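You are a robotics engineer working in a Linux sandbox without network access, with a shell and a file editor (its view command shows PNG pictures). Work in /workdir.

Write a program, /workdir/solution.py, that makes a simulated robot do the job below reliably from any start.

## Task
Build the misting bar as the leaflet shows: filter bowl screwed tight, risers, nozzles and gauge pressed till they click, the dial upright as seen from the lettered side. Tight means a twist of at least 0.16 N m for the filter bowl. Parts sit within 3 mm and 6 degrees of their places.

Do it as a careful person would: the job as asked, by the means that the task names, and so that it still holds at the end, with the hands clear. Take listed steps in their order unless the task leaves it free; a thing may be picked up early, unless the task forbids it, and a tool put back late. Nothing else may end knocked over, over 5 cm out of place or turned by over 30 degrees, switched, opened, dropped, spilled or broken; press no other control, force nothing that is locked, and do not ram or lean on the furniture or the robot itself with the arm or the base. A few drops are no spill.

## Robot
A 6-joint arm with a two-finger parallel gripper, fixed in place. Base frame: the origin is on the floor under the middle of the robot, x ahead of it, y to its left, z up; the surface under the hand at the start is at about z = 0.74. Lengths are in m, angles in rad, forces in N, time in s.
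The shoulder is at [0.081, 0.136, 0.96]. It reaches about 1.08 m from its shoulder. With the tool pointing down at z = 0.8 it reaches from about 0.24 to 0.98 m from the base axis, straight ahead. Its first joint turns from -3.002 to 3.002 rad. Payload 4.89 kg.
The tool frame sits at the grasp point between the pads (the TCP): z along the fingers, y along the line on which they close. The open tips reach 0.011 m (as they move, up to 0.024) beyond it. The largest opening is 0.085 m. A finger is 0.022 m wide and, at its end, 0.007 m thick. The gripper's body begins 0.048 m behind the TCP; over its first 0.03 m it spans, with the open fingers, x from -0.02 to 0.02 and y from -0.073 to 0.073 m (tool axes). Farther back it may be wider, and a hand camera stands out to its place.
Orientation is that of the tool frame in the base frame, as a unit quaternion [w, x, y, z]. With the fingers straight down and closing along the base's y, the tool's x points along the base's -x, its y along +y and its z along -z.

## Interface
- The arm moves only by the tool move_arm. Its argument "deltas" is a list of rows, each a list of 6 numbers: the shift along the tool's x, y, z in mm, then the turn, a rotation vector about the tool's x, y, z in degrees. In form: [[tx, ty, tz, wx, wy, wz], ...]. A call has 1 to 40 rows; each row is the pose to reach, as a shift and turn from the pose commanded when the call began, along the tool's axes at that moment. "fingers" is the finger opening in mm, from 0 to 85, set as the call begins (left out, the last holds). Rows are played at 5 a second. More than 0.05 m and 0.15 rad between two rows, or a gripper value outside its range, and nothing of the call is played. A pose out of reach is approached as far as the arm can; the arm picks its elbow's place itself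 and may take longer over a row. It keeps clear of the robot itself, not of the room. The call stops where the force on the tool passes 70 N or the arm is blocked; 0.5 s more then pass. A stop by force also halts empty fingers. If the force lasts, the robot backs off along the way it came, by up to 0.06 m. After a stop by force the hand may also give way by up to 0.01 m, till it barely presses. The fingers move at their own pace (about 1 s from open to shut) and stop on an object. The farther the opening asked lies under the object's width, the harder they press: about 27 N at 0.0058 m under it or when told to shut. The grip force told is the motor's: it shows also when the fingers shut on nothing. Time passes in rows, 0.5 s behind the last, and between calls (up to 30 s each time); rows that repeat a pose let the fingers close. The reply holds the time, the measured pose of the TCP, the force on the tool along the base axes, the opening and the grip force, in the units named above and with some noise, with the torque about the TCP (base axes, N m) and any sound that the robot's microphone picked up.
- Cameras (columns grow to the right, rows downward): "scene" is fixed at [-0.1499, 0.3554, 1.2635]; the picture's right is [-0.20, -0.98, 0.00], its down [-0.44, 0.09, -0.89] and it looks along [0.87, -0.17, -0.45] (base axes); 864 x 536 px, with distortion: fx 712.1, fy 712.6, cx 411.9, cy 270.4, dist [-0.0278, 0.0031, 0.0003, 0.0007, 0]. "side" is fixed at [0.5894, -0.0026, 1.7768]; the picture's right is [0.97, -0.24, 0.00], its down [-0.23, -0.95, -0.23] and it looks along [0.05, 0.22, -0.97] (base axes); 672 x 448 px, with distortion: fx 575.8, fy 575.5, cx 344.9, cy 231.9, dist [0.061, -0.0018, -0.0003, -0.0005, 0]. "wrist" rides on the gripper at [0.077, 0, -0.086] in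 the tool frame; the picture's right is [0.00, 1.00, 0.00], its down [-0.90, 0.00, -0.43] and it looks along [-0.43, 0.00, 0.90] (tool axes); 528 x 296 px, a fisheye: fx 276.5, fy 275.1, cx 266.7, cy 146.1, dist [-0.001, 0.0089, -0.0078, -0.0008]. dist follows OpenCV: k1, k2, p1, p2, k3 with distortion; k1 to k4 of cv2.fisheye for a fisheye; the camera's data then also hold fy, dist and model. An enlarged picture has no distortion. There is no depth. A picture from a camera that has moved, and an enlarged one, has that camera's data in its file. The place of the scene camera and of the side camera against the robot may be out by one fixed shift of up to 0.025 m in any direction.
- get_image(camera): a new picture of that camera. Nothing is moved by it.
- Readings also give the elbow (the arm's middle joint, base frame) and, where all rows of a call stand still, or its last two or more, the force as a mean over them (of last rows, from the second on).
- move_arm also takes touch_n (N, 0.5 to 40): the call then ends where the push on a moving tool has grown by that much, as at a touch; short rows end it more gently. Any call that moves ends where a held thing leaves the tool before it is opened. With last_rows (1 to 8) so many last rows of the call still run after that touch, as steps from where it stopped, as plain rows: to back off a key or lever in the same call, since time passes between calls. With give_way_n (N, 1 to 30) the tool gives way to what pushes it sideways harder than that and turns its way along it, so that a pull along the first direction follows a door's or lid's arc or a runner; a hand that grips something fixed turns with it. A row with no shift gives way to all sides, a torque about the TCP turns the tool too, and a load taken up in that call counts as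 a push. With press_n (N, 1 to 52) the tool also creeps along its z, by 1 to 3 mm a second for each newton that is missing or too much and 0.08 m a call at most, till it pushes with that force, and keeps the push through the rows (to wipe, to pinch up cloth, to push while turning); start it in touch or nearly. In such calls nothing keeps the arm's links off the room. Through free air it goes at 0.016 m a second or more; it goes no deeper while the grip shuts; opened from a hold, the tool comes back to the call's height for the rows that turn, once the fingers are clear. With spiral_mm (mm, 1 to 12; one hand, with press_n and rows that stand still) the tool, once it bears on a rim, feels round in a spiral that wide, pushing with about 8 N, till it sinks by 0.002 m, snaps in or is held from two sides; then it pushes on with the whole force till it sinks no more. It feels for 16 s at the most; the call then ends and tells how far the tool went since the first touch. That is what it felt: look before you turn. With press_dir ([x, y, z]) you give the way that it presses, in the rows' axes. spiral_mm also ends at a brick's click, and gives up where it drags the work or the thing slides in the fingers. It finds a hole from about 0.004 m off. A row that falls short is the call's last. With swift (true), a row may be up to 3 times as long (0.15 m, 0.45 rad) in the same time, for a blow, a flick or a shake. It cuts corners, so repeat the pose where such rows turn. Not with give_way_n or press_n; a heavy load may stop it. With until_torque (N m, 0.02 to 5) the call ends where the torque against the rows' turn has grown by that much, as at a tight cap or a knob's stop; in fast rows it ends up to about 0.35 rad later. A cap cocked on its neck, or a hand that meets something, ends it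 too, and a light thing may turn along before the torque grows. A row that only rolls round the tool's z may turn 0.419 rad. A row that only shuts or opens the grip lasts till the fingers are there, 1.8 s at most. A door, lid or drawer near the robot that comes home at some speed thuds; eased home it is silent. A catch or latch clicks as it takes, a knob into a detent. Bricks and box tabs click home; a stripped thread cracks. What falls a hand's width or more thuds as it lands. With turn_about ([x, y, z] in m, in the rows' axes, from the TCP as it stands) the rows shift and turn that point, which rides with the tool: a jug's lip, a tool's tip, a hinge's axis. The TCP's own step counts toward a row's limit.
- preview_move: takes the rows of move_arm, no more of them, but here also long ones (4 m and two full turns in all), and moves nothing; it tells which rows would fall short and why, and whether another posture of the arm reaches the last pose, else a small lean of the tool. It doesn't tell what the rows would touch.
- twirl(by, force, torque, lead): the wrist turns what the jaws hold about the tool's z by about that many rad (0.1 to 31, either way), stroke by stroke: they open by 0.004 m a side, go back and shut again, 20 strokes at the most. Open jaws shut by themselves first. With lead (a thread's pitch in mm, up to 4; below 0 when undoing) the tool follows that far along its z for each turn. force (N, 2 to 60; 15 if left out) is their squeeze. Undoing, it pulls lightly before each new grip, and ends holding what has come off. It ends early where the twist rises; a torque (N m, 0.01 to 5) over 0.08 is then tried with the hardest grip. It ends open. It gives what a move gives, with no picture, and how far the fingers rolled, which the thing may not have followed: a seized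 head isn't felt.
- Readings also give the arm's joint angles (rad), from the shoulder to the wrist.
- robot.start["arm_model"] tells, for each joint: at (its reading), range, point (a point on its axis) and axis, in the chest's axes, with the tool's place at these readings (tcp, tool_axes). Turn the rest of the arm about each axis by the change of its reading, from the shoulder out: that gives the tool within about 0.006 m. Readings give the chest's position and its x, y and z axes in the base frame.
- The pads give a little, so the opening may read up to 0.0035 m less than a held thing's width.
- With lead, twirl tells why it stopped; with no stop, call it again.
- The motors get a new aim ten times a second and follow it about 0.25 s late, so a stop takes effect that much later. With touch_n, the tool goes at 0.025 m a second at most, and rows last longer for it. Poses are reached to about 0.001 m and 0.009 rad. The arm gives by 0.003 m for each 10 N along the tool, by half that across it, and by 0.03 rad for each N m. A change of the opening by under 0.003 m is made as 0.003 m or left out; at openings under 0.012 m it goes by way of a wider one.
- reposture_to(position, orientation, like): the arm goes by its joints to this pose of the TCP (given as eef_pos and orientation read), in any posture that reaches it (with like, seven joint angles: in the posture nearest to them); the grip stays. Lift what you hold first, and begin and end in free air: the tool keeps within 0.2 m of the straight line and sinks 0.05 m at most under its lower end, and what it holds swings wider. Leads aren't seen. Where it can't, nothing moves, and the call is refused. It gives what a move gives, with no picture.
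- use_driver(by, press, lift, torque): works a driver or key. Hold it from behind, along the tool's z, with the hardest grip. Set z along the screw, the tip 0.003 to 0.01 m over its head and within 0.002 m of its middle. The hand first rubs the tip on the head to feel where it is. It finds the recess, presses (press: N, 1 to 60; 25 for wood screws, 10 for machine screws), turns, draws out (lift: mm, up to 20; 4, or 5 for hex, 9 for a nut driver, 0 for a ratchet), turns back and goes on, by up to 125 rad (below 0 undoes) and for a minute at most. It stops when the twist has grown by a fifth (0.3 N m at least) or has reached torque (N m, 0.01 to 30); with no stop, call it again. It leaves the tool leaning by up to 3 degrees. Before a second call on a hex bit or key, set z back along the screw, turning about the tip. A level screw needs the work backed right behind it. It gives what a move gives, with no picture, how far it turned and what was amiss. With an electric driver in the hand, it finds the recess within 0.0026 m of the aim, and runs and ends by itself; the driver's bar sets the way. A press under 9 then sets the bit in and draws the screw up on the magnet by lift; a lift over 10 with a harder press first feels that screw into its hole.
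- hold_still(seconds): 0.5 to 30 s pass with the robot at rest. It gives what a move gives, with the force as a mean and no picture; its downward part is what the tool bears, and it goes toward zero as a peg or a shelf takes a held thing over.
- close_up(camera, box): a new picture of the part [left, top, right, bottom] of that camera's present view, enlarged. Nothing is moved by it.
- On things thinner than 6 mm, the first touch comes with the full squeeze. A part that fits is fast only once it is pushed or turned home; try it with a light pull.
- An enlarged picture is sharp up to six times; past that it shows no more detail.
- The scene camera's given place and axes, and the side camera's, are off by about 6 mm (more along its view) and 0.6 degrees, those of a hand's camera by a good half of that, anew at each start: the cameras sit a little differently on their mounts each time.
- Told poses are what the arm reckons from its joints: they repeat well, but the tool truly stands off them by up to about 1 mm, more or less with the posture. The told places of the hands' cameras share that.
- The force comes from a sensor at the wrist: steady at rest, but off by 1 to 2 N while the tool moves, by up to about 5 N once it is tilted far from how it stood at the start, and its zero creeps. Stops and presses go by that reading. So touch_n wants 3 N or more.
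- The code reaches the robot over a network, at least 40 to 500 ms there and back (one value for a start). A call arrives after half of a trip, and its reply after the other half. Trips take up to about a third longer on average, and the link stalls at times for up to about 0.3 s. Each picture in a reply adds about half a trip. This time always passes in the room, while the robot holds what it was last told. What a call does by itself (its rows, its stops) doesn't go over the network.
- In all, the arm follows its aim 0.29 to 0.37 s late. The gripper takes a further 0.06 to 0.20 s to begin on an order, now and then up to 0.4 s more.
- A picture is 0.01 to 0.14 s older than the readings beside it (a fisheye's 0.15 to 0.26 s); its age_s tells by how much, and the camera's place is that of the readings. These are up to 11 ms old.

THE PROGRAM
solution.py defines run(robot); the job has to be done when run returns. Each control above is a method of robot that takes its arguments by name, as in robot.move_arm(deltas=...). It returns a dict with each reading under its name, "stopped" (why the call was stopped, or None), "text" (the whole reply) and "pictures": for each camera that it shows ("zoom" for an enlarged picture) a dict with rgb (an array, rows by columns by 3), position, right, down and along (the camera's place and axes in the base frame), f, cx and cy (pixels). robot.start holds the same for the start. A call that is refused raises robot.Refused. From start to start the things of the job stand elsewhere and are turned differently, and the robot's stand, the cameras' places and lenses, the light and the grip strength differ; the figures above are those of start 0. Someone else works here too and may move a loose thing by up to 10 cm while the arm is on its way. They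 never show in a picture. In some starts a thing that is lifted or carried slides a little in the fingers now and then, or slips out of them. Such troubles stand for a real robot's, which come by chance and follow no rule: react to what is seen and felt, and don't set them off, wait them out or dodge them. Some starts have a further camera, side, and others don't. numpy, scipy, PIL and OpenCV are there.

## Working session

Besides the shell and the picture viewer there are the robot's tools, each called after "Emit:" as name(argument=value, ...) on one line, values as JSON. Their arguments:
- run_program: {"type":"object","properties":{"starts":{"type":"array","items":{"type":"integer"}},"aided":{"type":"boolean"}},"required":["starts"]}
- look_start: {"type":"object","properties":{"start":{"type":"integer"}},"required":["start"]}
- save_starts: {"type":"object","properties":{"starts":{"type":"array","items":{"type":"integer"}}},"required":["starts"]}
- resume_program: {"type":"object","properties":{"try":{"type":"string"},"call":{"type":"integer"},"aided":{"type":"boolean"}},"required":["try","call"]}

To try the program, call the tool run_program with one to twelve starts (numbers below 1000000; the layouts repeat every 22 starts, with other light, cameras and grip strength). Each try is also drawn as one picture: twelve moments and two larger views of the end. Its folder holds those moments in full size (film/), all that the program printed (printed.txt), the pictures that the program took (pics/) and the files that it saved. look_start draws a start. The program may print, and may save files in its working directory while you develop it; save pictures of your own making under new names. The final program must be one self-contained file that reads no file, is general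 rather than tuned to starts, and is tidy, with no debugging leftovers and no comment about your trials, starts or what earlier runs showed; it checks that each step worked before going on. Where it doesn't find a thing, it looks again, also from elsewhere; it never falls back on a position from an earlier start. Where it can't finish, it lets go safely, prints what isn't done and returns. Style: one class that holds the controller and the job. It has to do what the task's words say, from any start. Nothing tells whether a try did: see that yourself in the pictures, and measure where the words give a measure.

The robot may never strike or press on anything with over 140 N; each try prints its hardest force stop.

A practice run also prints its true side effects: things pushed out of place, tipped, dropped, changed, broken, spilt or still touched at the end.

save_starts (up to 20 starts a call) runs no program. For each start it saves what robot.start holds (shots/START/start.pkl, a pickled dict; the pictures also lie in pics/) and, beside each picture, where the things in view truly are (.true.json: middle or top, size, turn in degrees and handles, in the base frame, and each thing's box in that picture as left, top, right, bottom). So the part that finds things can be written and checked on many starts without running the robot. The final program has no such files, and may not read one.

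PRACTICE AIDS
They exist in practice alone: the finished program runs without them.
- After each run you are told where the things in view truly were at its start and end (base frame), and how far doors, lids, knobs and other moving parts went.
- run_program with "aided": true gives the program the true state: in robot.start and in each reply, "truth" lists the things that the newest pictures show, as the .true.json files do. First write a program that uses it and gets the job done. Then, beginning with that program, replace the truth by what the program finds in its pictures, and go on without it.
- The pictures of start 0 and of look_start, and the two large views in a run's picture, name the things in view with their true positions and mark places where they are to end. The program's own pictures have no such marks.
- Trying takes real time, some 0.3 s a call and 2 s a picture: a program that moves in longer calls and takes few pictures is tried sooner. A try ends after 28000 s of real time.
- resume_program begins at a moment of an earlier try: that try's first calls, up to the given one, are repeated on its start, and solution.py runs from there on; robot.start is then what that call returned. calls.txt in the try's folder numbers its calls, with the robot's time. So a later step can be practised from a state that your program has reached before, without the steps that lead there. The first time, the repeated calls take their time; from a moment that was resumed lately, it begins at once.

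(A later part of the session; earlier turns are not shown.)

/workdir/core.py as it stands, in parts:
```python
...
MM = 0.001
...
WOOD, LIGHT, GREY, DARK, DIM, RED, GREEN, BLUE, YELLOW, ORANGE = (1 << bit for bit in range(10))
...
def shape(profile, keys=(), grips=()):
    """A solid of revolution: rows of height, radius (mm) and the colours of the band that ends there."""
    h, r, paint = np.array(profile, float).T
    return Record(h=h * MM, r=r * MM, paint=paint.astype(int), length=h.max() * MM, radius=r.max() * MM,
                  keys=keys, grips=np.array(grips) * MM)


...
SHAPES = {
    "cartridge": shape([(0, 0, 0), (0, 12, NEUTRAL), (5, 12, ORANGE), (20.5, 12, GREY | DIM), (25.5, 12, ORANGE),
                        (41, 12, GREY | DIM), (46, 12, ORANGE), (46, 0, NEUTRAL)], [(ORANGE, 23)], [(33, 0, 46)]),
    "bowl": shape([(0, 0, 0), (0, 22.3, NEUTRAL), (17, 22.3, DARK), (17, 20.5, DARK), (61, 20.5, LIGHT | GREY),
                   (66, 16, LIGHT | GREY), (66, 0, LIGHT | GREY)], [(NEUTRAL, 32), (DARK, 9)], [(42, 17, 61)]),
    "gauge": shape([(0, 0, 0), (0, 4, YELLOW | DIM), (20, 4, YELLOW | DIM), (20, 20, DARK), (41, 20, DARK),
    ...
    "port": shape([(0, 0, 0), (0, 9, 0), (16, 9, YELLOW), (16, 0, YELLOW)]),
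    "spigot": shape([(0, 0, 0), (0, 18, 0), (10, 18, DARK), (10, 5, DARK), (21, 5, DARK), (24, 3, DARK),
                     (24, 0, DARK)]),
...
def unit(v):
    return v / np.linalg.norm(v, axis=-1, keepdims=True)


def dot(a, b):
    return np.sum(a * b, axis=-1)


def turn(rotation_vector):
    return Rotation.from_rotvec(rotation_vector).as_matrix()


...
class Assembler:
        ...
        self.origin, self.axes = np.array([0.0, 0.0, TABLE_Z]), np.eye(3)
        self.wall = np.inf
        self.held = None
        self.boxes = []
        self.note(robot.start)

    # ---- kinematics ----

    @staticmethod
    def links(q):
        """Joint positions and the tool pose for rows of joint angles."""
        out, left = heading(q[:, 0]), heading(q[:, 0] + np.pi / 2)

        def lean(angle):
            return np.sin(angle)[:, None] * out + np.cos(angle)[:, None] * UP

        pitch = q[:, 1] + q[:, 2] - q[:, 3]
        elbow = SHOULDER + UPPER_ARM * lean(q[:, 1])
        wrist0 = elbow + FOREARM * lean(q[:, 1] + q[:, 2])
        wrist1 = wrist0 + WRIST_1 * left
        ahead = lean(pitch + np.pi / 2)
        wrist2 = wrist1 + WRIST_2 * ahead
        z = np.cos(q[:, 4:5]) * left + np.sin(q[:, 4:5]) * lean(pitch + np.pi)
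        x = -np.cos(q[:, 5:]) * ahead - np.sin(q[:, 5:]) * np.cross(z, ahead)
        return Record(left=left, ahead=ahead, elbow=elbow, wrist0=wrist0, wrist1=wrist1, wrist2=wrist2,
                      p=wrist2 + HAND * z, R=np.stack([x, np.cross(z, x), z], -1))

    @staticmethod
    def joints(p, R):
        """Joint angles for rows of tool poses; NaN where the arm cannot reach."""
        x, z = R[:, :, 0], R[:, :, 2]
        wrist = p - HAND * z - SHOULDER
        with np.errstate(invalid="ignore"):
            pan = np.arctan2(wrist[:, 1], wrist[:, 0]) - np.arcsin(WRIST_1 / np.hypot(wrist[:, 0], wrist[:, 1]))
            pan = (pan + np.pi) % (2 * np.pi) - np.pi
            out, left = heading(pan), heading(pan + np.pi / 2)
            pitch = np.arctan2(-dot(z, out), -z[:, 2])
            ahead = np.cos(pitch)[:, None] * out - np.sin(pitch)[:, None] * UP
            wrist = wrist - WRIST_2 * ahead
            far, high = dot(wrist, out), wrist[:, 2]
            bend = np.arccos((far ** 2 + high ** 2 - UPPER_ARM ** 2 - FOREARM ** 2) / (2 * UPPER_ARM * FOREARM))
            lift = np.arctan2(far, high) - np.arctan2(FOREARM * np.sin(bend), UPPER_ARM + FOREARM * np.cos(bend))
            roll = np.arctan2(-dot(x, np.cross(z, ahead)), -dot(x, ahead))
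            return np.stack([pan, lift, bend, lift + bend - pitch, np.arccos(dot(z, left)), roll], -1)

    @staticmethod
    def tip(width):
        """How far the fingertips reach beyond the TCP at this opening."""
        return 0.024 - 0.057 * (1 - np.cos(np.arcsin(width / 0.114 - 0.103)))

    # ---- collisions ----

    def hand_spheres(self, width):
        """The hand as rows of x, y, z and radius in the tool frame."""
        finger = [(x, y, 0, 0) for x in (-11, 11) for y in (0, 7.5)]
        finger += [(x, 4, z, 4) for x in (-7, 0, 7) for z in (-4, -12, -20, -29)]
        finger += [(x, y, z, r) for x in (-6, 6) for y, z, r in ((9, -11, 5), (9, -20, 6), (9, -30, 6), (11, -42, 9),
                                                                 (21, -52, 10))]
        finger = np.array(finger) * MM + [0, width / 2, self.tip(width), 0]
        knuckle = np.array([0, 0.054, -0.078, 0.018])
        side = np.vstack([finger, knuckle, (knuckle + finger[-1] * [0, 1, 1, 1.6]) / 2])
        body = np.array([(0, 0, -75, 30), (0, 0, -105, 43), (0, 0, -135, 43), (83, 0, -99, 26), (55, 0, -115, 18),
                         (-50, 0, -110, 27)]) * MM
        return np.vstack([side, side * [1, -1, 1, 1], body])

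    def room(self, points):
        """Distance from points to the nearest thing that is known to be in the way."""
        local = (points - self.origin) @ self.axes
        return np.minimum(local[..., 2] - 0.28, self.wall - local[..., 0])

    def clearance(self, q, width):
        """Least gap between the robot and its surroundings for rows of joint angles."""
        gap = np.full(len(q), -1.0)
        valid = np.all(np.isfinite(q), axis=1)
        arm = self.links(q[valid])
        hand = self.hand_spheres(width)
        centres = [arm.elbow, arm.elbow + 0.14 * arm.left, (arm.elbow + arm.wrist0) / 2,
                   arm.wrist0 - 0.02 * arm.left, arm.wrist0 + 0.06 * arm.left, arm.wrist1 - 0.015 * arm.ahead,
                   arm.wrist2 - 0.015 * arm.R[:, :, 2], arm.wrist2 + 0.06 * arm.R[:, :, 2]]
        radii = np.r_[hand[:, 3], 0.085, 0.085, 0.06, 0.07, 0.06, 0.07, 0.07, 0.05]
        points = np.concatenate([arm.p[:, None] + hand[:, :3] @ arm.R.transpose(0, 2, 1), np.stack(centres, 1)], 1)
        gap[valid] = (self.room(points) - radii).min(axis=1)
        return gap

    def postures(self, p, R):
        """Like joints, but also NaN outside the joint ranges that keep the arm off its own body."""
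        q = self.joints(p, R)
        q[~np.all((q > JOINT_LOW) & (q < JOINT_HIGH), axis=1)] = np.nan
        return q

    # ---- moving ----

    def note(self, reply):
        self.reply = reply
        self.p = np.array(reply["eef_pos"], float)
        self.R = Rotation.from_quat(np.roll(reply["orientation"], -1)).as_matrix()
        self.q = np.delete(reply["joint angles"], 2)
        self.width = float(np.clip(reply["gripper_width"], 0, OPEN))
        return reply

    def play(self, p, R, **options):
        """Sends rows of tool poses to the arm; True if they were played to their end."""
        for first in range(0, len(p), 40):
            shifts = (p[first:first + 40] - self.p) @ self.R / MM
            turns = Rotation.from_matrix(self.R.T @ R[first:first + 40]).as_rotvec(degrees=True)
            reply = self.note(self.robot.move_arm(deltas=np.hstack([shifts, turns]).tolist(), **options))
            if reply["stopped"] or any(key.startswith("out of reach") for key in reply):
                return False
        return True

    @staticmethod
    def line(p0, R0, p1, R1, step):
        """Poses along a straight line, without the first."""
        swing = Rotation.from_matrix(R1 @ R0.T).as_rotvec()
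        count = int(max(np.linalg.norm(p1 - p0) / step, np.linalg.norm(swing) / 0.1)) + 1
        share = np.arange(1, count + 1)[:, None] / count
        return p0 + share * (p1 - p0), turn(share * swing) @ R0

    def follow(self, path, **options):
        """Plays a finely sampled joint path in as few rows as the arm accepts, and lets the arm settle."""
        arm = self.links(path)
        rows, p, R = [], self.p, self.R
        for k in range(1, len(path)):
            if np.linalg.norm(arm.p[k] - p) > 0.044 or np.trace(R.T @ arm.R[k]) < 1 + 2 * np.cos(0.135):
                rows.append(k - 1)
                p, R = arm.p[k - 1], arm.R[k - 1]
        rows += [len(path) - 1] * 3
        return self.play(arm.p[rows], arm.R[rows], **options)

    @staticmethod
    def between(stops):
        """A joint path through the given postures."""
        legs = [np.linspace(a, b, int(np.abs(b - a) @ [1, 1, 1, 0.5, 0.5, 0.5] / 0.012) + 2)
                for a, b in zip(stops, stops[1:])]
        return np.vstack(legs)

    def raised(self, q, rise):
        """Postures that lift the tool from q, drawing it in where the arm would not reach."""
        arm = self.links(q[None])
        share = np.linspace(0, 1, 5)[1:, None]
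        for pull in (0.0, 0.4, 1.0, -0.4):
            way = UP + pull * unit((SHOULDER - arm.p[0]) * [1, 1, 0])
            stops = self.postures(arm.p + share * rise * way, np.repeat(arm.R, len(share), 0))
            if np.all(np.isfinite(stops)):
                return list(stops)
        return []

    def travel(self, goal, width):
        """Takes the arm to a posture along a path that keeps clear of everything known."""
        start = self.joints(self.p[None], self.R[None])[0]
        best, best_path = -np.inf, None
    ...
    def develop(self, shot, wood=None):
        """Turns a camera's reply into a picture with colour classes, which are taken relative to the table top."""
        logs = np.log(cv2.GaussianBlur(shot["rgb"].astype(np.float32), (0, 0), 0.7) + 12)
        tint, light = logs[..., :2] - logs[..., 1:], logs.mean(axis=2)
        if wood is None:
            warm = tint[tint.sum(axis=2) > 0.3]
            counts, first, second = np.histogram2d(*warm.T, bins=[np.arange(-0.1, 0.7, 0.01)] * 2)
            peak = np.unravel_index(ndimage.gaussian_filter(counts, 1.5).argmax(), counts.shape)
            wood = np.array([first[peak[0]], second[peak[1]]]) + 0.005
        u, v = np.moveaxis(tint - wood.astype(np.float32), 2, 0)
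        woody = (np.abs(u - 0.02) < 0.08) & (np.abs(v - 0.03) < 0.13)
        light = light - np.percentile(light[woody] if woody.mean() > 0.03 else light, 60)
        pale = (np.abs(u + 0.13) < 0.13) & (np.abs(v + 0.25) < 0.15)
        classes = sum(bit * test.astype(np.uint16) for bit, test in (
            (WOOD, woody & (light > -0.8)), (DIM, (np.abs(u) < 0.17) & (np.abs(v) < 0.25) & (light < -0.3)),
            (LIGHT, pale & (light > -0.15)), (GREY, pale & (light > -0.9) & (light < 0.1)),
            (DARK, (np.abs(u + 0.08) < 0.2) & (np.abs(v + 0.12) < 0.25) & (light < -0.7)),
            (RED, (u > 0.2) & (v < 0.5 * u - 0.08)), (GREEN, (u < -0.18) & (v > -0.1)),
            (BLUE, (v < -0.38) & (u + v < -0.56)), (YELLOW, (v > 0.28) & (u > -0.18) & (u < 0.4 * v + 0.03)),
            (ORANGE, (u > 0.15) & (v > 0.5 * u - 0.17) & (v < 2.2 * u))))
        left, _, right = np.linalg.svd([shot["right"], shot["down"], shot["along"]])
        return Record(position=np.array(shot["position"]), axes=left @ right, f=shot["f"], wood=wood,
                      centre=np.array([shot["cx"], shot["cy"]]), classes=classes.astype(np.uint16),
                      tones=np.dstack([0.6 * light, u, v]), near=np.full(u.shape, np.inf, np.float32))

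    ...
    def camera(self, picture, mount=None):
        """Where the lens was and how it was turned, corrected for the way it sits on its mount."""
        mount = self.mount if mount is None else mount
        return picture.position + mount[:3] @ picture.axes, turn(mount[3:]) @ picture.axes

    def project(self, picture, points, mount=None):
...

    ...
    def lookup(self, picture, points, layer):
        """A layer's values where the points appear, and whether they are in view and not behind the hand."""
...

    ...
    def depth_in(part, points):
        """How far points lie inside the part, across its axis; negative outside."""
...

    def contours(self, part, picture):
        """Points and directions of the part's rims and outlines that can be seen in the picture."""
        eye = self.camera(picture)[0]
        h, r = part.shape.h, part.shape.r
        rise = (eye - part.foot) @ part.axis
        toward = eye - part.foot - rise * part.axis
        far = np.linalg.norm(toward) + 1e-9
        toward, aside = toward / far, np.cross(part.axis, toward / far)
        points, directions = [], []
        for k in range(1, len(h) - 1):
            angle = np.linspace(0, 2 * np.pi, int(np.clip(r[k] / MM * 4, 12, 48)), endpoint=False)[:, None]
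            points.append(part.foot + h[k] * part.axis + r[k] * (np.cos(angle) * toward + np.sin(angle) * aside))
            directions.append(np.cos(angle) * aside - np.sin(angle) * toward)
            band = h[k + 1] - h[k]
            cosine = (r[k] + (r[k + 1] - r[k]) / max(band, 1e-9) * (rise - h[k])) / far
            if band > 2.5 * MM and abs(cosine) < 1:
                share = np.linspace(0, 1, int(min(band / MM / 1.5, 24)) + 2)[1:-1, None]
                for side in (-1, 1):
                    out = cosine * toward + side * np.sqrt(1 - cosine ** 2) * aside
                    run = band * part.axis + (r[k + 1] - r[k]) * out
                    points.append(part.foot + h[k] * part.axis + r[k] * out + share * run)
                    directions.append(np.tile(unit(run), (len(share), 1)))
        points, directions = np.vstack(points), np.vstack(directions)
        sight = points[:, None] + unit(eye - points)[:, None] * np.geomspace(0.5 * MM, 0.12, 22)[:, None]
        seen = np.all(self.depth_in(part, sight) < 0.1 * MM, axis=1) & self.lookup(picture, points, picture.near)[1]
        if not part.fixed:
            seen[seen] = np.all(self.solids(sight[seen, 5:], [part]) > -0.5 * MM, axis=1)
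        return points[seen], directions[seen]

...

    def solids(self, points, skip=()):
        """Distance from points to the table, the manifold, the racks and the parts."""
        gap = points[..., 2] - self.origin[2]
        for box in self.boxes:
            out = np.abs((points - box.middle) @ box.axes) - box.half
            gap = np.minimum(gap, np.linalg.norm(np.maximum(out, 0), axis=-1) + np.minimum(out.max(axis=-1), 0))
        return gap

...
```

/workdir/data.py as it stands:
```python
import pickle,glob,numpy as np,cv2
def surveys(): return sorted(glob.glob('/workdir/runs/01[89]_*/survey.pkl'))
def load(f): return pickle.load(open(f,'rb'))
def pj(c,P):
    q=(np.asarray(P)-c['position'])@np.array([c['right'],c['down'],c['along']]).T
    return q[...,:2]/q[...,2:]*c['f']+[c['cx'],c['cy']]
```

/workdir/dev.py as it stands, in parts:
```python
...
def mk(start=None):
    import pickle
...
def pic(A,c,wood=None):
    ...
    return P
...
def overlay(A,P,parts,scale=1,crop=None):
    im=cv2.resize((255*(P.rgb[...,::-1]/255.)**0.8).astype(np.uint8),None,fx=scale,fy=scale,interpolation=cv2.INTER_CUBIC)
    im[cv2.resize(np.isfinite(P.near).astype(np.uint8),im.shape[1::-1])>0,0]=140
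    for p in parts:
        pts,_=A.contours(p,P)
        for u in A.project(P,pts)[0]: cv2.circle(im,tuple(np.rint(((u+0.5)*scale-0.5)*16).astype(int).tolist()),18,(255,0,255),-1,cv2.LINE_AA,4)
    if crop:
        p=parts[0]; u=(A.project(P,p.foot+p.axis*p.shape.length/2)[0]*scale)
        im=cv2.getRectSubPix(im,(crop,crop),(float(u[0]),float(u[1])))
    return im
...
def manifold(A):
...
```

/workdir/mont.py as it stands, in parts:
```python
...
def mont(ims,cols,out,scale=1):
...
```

View /workdir/pics/m.png

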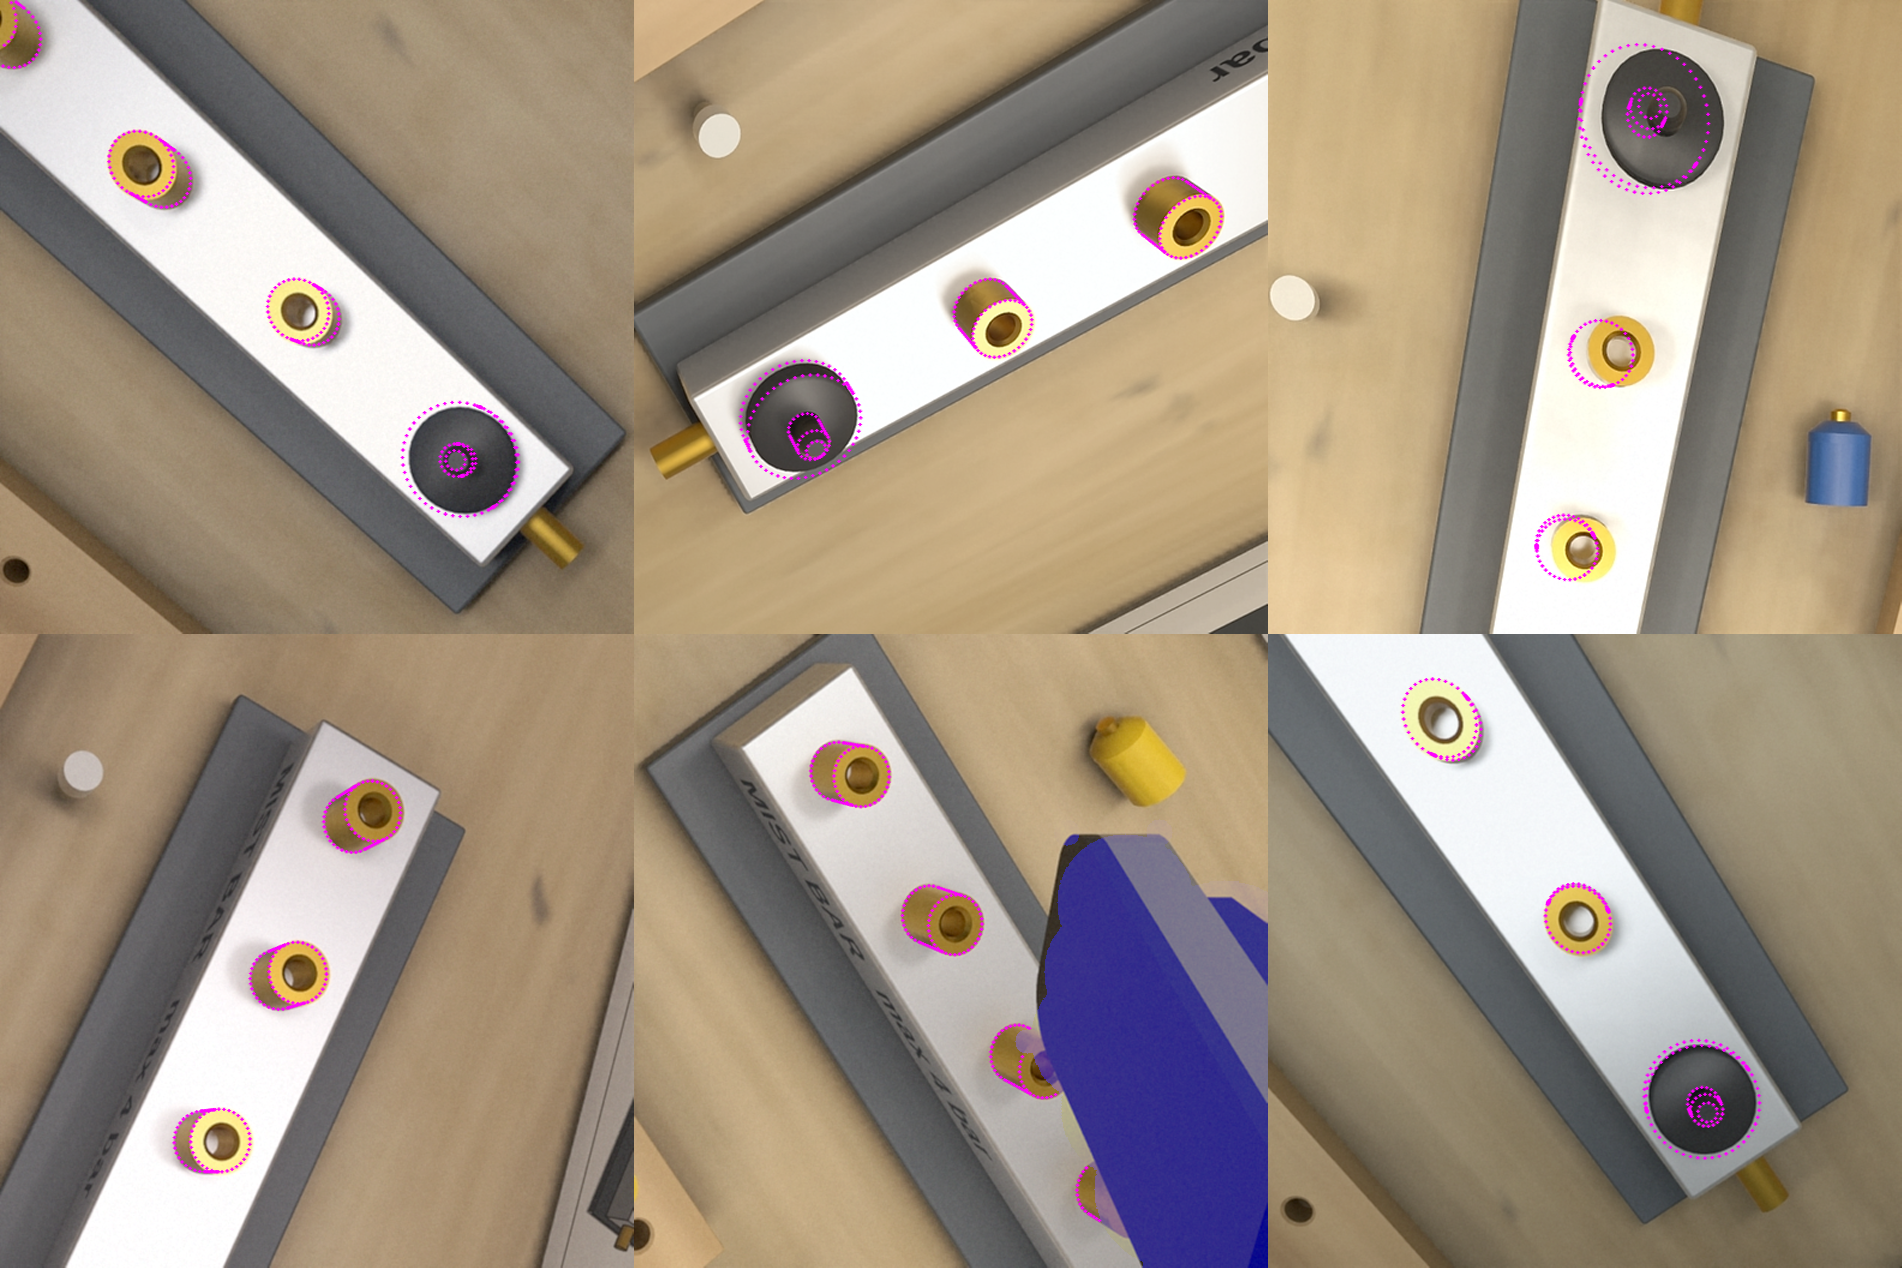

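```bash
cd /workdir; python3 - <<'E'
s=open('core.py').read()
i=s.index("    def contours(self"); j=s.index("    def solids(self")
s=s[:i]+'''    @staticmethod
    def samples(part, eye):
        """Rows of a point, a contour direction and a colour: the part's rims, its outlines from the eye, its skin."""
        h, r, paint = part.shape.h, part.shape.r, part.shape.paint
        rise = (eye - part.foot) @ part.axis
        toward = eye - part.foot - rise * part.axis
        far = np.linalg.norm(toward) + 1e-9
        toward, aside = toward / far, np.cross(part.axis, toward / far)
        rows = []

        def add(height, radius, angle, sweep=0.0, climb=0.0, flare=0.0, colour=0):
            height, radius, angle = (v.reshape(-1, 1) for v in np.broadcast_arrays(height, radius, angle))
            out = np.cos(angle) * toward + np.sin(angle) * aside
            run = sweep * (np.cos(angle) * aside - np.sin(angle) * toward) + climb * part.axis + flare * out
            rows.append(np.hstack([part.foot + height * part.axis + radius * out, run, colour + 0 * angle]))

        for k in range(len(h) - 1):
            band, flare = h[k + 1] - h[k], r[k + 1] - r[k]
            if r[k] > 0:
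                add(h[k], r[k], np.linspace(0, 2 * np.pi, int(np.clip(r[k] / MM * 4, 12, 48)), endpoint=False), 1.0)
            cosine = (r[k] + flare / max(band, 1e-9) * (rise - h[k])) / far
            if band > 2.5 * MM and abs(cosine) < 1:
                share = np.linspace(0, 1, int(min(band / MM / 1.5, 24)) + 2)[1:-1, None]
                add(h[k] + share * band, r[k] + share * flare, np.arccos(cosine) * np.array([-1, 1]), 0, band, flare)
            if paint[k + 1] and np.hypot(band, flare) > 2.5 * MM:
                share = np.linspace(0, 1, int(np.hypot(band, flare) / MM / 8) + 3)[1:-1, None]
                spread = np.linspace(-1, 1, 5) * (0.8 if band > abs(flare) else 2.5)
                add(h[k] + share * band, r[k] + share * flare, spread, colour=paint[k + 1])
        return np.vstack(rows)

    def sketch(self, parts, picture):
        """What the picture should show of the parts: contour points with their normals, and coloured skin points."""
        eye, visible = self.camera(picture)[0], []
        for part in parts:
            rows = self.samples(part, eye)
            rows = rows[self.lookup(picture, rows[:, :3], picture.near)[1]]
            sight = rows[:, None, :3] + unit(eye - rows[:, None, :3]) * np.geomspace(0.5 * MM, 0.1, 20)[:, None]
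            seen = np.all(self.depth_in(part, sight) < 0.1 * MM, axis=1)
            seen[seen] = np.all(self.solids(sight[seen, 5:], parts) > -0.7 * MM, axis=1)
            visible.append(rows[seen])
        rows = np.vstack(visible)
        rim, skin = rows[rows[:, 6] == 0], rows[rows[:, 6] > 0]
        if len(rim) < 12:
            return None
        pixels, depth = self.project(picture, rim[:, :3])
        along = unit(self.project(picture, rim[:, :3] + MM * unit(rim[:, 3:6]))[0] - pixels + 1e-9)
        return Record(points=rim[:, :3], pixels=pixels, along=along, normal=along[:, ::-1] * [1, -1],
                      scale=np.mean(depth) / picture.f, skin=self.project(picture, skin[:, :3])[0],
                      paint=skin[:, 6].astype(np.uint16))

    @staticmethod
    def read(layer, pixels, how=cv2.INTER_LINEAR):
        return cv2.remap(layer, pixels.astype(np.float32), None, how, borderMode=cv2.BORDER_REPLICATE)

    def align(self, picture, sketch, slack):
        """The shift, in pixels and within the slack, at which the sketch suits the picture best, and how well."""
        step = max(int(round(0.8 * MM / sketch.scale)), 1)
        if step not in picture.blurred:
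            picture.blurred[step] = cv2.GaussianBlur(picture.tones, (0, 0), 0.5 * step)
        count = int(slack / sketch.scale / step)
        shifts = step * np.mgrid[-count:count + 1, -count:count + 1].reshape(2, -1).T
        spots, stride = sketch.pixels[::2, None] + shifts, step * sketch.normal[::2, None]
        contrast = self.read(picture.blurred[step], spots + stride) - self.read(picture.blurred[step], spots - stride)
        edges = np.tanh(np.linalg.norm(contrast, axis=2) / 0.15).mean(axis=0)
        colours = 0.5
        if len(sketch.skin):
            classes = self.read(picture.classes, sketch.skin[:, None] + shifts, cv2.INTER_NEAREST)
            colours = np.mean(classes & sketch.paint[:, None] > 0, axis=0)
        score = edges * (0.2 + 0.8 * colours)
        return shifts[np.argmax(score)], score.max()

    def edges(self, picture, sketch, shift, reach):
        """For each contour point, the pixel of the nearest strong edge and that edge's weight."""
        window = max(reach / sketch.scale, 1.5)
        steps = np.arange(-int(2 * window) - 6, int(2 * window) + 7) / 2
        spots = (sketch.pixels + shift)[:, None] + steps[:, None] * sketch.normal[:, None]
        strip = sum(self.read(picture.tones, spots + aside * sketch.along[:, None]) for aside in (-1.5, 0, 1.5)) / 3
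        slope = np.linalg.norm(ndimage.gaussian_filter1d(strip, 1.6, axis=1, order=1), axis=2)
        before, here, after, steps = slope[:, :-2], slope[:, 1:-1], slope[:, 2:], steps[1:-1]
        peaks = (here >= np.maximum(before, after)) & (np.abs(steps) <= window)
        merit = peaks * np.sqrt(here) * np.exp(-0.5 * (steps / window) ** 2)
        best = np.arange(len(merit)), np.argmax(merit, axis=1)
        fine = (after[best] - before[best]) / np.maximum(4 * here[best] - 2 * before[best] - 2 * after[best], 1e-6)
        offset = steps[best[1]] + np.clip(fine, -0.5, 0.5) / 2
        weight = np.clip(here[best] * max(0.4 * MM / sketch.scale, 1) / 0.012 - 0.3, 0, 1) * peaks[best]
        return sketch.pixels + shift + offset[:, None] * sketch.normal, weight

    def fit(self, parts, pictures, spread, slack, frame=np.eye(3), mount_spread=()):
        """Moves the parts as one until their contours lie on the pictures' edges; returns how well they then suit.

        spread holds the expected error of three shifts and three turns along the frame's axes. With mount_spread, the
        camera's mount is adjusted too.
        """
        pivot = np.mean([part.foot + part.axis * part.shape.length / 2 for part in parts], axis=0)
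        scale = np.r_[spread, mount_spread]
        total = np.zeros(len(scale))

        def moved(points, change):
            return pivot + frame @ change[:3] + (points - pivot) @ turn(frame @ change[3:6]).T

        for free, reach in ((slack, 2 * MM), (slack / 3, 1.5 * MM), (0, 1.2 * MM), (0, 0.8 * MM), (0, 0.6 * MM)):
            misses, slopes, weights = [], [], []
            for picture in pictures:
                sketch = self.sketch(parts, picture)
                if sketch is None:
                    continue
                found, weight = self.edges(picture, sketch, self.align(picture, sketch, free)[0] if free else 0, reach)
                noise = np.hypot(0.15 * MM / sketch.scale, 0.3)
                trials = np.array([dot(self.project(picture, moved(sketch.points, change), self.mount + np.resize(
                    change[6:], 6))[0] - found, sketch.normal) / noise
                    for change in np.vstack([0 * scale, 1e-5 * np.eye(len(scale))])])
                misses.append(trials[0])
                slopes.append((trials[1:] - trials[0]).T / 1e-5 * scale)
                weights.append(weight * min(25 / len(weight), 1))
            if not misses:
                return 0.0
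            miss, slope, weight = map(np.concatenate, (misses, slopes, weights))
            step = np.zeros(len(scale))
            for limit in (40, 15, 8, 5, 3.5, 3) if free else (4, 3, 2.5, 2.5):
                trust = weight / (1 + ((miss + slope @ step) / limit) ** 2) ** 2
                step = -np.linalg.solve(slope.T * trust @ slope + np.eye(len(scale)), slope.T @ (trust * miss) + total)
            total, step = total + step, step * scale
            for part in parts:
                part.foot, part.axis = moved(part.foot, step), turn(frame @ step[3:6]) @ part.axis
            pivot = pivot + frame @ step[:3]
            self.mount = self.mount + np.resize(step[6:], 6)
        return self.suits(parts, pictures, 0)

    def suits(self, parts, pictures, slack):
        """How well the parts, as they are placed, suit the pictures that show them: from 0 to 1."""
        sketches = [(picture, self.sketch(parts, picture)) for picture in pictures]
        scores = [(self.align(picture, sketch, slack)[1], len(sketch.points)) for picture, sketch in sketches if sketch]
        return sum(score * count for score, count in scores) / (sum(count for _, count in scores) + 10)

'''+s[j:]
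s=s.replace("near=np.full(u.shape, np.inf, np.float32))","near=np.full(u.shape, np.inf, np.float32), blurred={})")
s=s.replace("(0, 18, 0), (10, 18, DARK)","(0, 16.3, 0), (10, 16.3, DARK)")
open('core.py','w').write(s)
s=open('dev.py').read()
s=s.replace("""        pts,_=A.contours(p,P)
        for u in A.project(P,pts)[0]: cv2""","""        k=A.sketch([p],P)
        for u in (k.pixels if k else []): cv2""")
s+='''
def residuals(A,p,pics,reach=0.0012):
    """signed outward offsets (mm) of edges, per contour: list of (h,r,kind,mean dh, mean dr)"""
    out={}
    for P in pics:
        k=A.sketch([p],P)
        if not k: continue
        found,w=A.edges(P,k,0,reach); o=k.points-p.foot; h=o@p.axis; rad=o-h[:,None]*p.axis; r=np.linalg.norm(rad,axis=1)
        e=dot(found-k.pixels,k.normal)*k.scale
        jh=dot(A.project(P,k.points+1e-4*p.axis)[0]-k.pixels,k.normal)*k.scale/1e-4; jr=dot(A.project(P,k.points+1e-4*unit(rad))[0]-k.pixels,k.normal)*k.scale/1e-4
        for i in range(len(h)):
            if w[i]<0.5: continue
            d=np.hypot(p.shape.h-h[i],p.shape.r-r[i]); key=('rim',int(d.argmin())) if d.min()<1e-5 else ('side',int(np.searchsorted(p.shape.h,h[i])))
            out.setdefault(key,[]).append((jh[i],jr[i],e[i]*1e3))
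    return out
def report(shape,outs):
    keys=sorted({k for o in outs for k in o})
    for k in keys:
        v=np.array([x for o in outs for x in o.get(k,[])]); w=np.ones(len(v))
        for _ in range(8):
            x=np.linalg.solve(v[:,:2].T*w@v[:,:2]+0.3*np.eye(2),v[:,:2].T@(w*v[:,2])); w=1/(1+((v[:,2]-v[:,:2]@x)/0.25)**2)
        print('  ',k,round(shape.h[k[1]]*1e3,1),round(shape.r[k[1]]*1e3,1),'n',len(v),'dh,dr',np.round(x,2),'w',round(w.mean(),2))
'''
open('dev.py','w').write(s)
E
cat > t_cal.py <<'E'
from dev import *
ims=[];E=[];RP=[];RS=[]
for f in data.surveys():
    d=data.load(f); A=mk(d['start']); A.origin,A.axes=d['origin'],d['axes']
    P=[pic(A,c) for c in d['pics'] if c['tag']=='survey']; wood=np.mean([p.wood for p in P],0)
    C=[pic(A,c,wood) for c in d['pics'] if c['tag']=='cal']
    M=manifold(A); t=time.time()
    s=A.fit(M,P+C,[.02,.02,.001,.0003,.0003,.05],0.014,mount_spread=[.003]*3+[.006]*3)
    o=M[2].foot; dx=unit(M[5].foot-M[0].foot)
    print(f[-22:-11],round(s,2),'mount',np.round(A.mount*1e3,1),'dorig',np.round((o-manifold(A)[2].foot)@A.axes*1e3,1),'yaw',round(np.degrees(dx@A.axes[:,1]),2),round(time.time()-t,1))
    e=[]
    for m in M:
        f0=m.foot.copy(); A.fit([m],P+C,[.005,.005,.005,1e-4,1e-4,1e-4],0.002); e.append((m.foot-f0)@A.axes*1e3)
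    E.append(e); RP+=[residuals(A,m,C) for m in M[:5]]; RS.append(residuals(A,M[5],C))
    if len(ims)<6: ims.append(overlay(A,C[len(ims)%5],M,1.2))
print(np.hstack([np.round(np.mean(E,0),2),np.round(np.std(E,0),2)]))
report(SHAPES['port'],RP); report(SHAPES['spigot'],RS)
mont(ims,3,'pics/m.png')
E
python3 t_cal.py
```

```text
18_start101 0.57 mount [ 0.3  0.6  2.3 -3.   0.8 -0.5] dorig [-0.9 -1.3  0.2] yaw 0.03 1.3
18_start102 0.54 mount [-2.4 -0.   0.3  1.3  1.1 -5. ] dorig [ 0.3 -0.9 -1.1] yaw 0.03 1.0
19_start103 0.53 mount [-2.5 -0.8  0.1  4.7 10.7 -4.2] dorig [-0.2 -0.8  0.4] yaw -0.02 0.9
19_start104 0.53 mount [ 1.7  0.1 -5.3 -3.5 -6.7 -3.6] dorig [-1.2  0.4  0. ] yaw 0.02 1.0
19_start105 0.59 mount [ 0.1  0.8 -3.2  4.7  2.1 -7. ] dorig [-0.4  1.8  1.6] yaw -0.01 0.7
19_start106 0.56 mount [-2.5  2.1  1.8 -4.  -8.4 -3.4] dorig [-2.  -1.3  0.2] yaw 0.08 0.7
19_start107 0.53 mount [-0.4  5.2  0.8  3.3 -2.  -3.1] dorig [-0.8 -1.5 -0.4] yaw 0.02 0.7
19_start108 0.55 mount [ 2.2 -0.9 -6.5 -0.3  1.1 -0.5] dorig [-0.2 -0.3 -0. ] yaw 0.04 0.7
19_start109 0.6 mount [ 6.4 -2.  -8.2 -5.8  2.4  5.8] dorig [-0.3 -1.9 -0.8] yaw 0.01 1.0
19_start110 0.58 mount [-6.6 -0.8  5.1 -2.6  3.   8.6] dorig [-0.7 -1.  -0.7] yaw 0.04 1.3
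19_start111 0.64 mount [-0.2 -2.5 -7.1  3.7 -4.7 -0.3] dorig [-0.7 -0.2  0.4] yaw 0.02 1.2
19_start112 0.5 mount [-1.4  6.4 -7.1 -7.6  2.9  1.2] dorig [-0.7  0.4  0.3] yaw -0.05 0.7
[[-1.82 -0.06  0.36  0.11  0.21  0.58]
 [-1.05 -0.18  0.48  0.17  0.19  0.49]
 [-0.05 -0.13  0.26  0.1   0.15  0.37]
 [ 0.51 -0.06  0.31  0.12  0.08  0.35]
 [ 0.83 -0.01  0.02  0.13  0.09  0.42]
 [-0.31 -0.1   0.53  0.11  0.06  0.22]]
   ('rim', 1) 0.0 9.0 n 2952 dh,dr [0.44 0.22] w 0.63
   ('rim', 2) 16.0 9.0 n 5238 dh,dr [0.01 0.32] w 0.6
   ('side', 2) 16.0 9.0 n 3003 dh,dr [-0.    0.14] w 0.58
   ('rim', 1) 0.0 16.3 n 860 dh,dr [0.94 0.44] w 0.76
   ('rim', 2) 10.0 16.3 n 1669 dh,dr [-1.19  0.48] w 0.67
   ('rim', 3) 10.0 5.0 n 396 dh,dr [-0.11 -0.22] w 0.75
   ('rim', 4) 21.0 5.0 n 640 dh,dr [0.1  0.11] w 0.52
   ('rim', 5) 24.0 3.0 n 432 dh,dr [0.07 0.07] w 0.64
   ('side', 2) 10.0 16.3 n 432 dh,dr [-0.    0.49] w 0.66
   ('side', 4) 21.0 5.0 n 504 dh,dr [-0.   -0.16] w 0.63
   ('side', 5) 24.0 3.0 n 12 dh,dr [0.06 0.08] w 0.91
```

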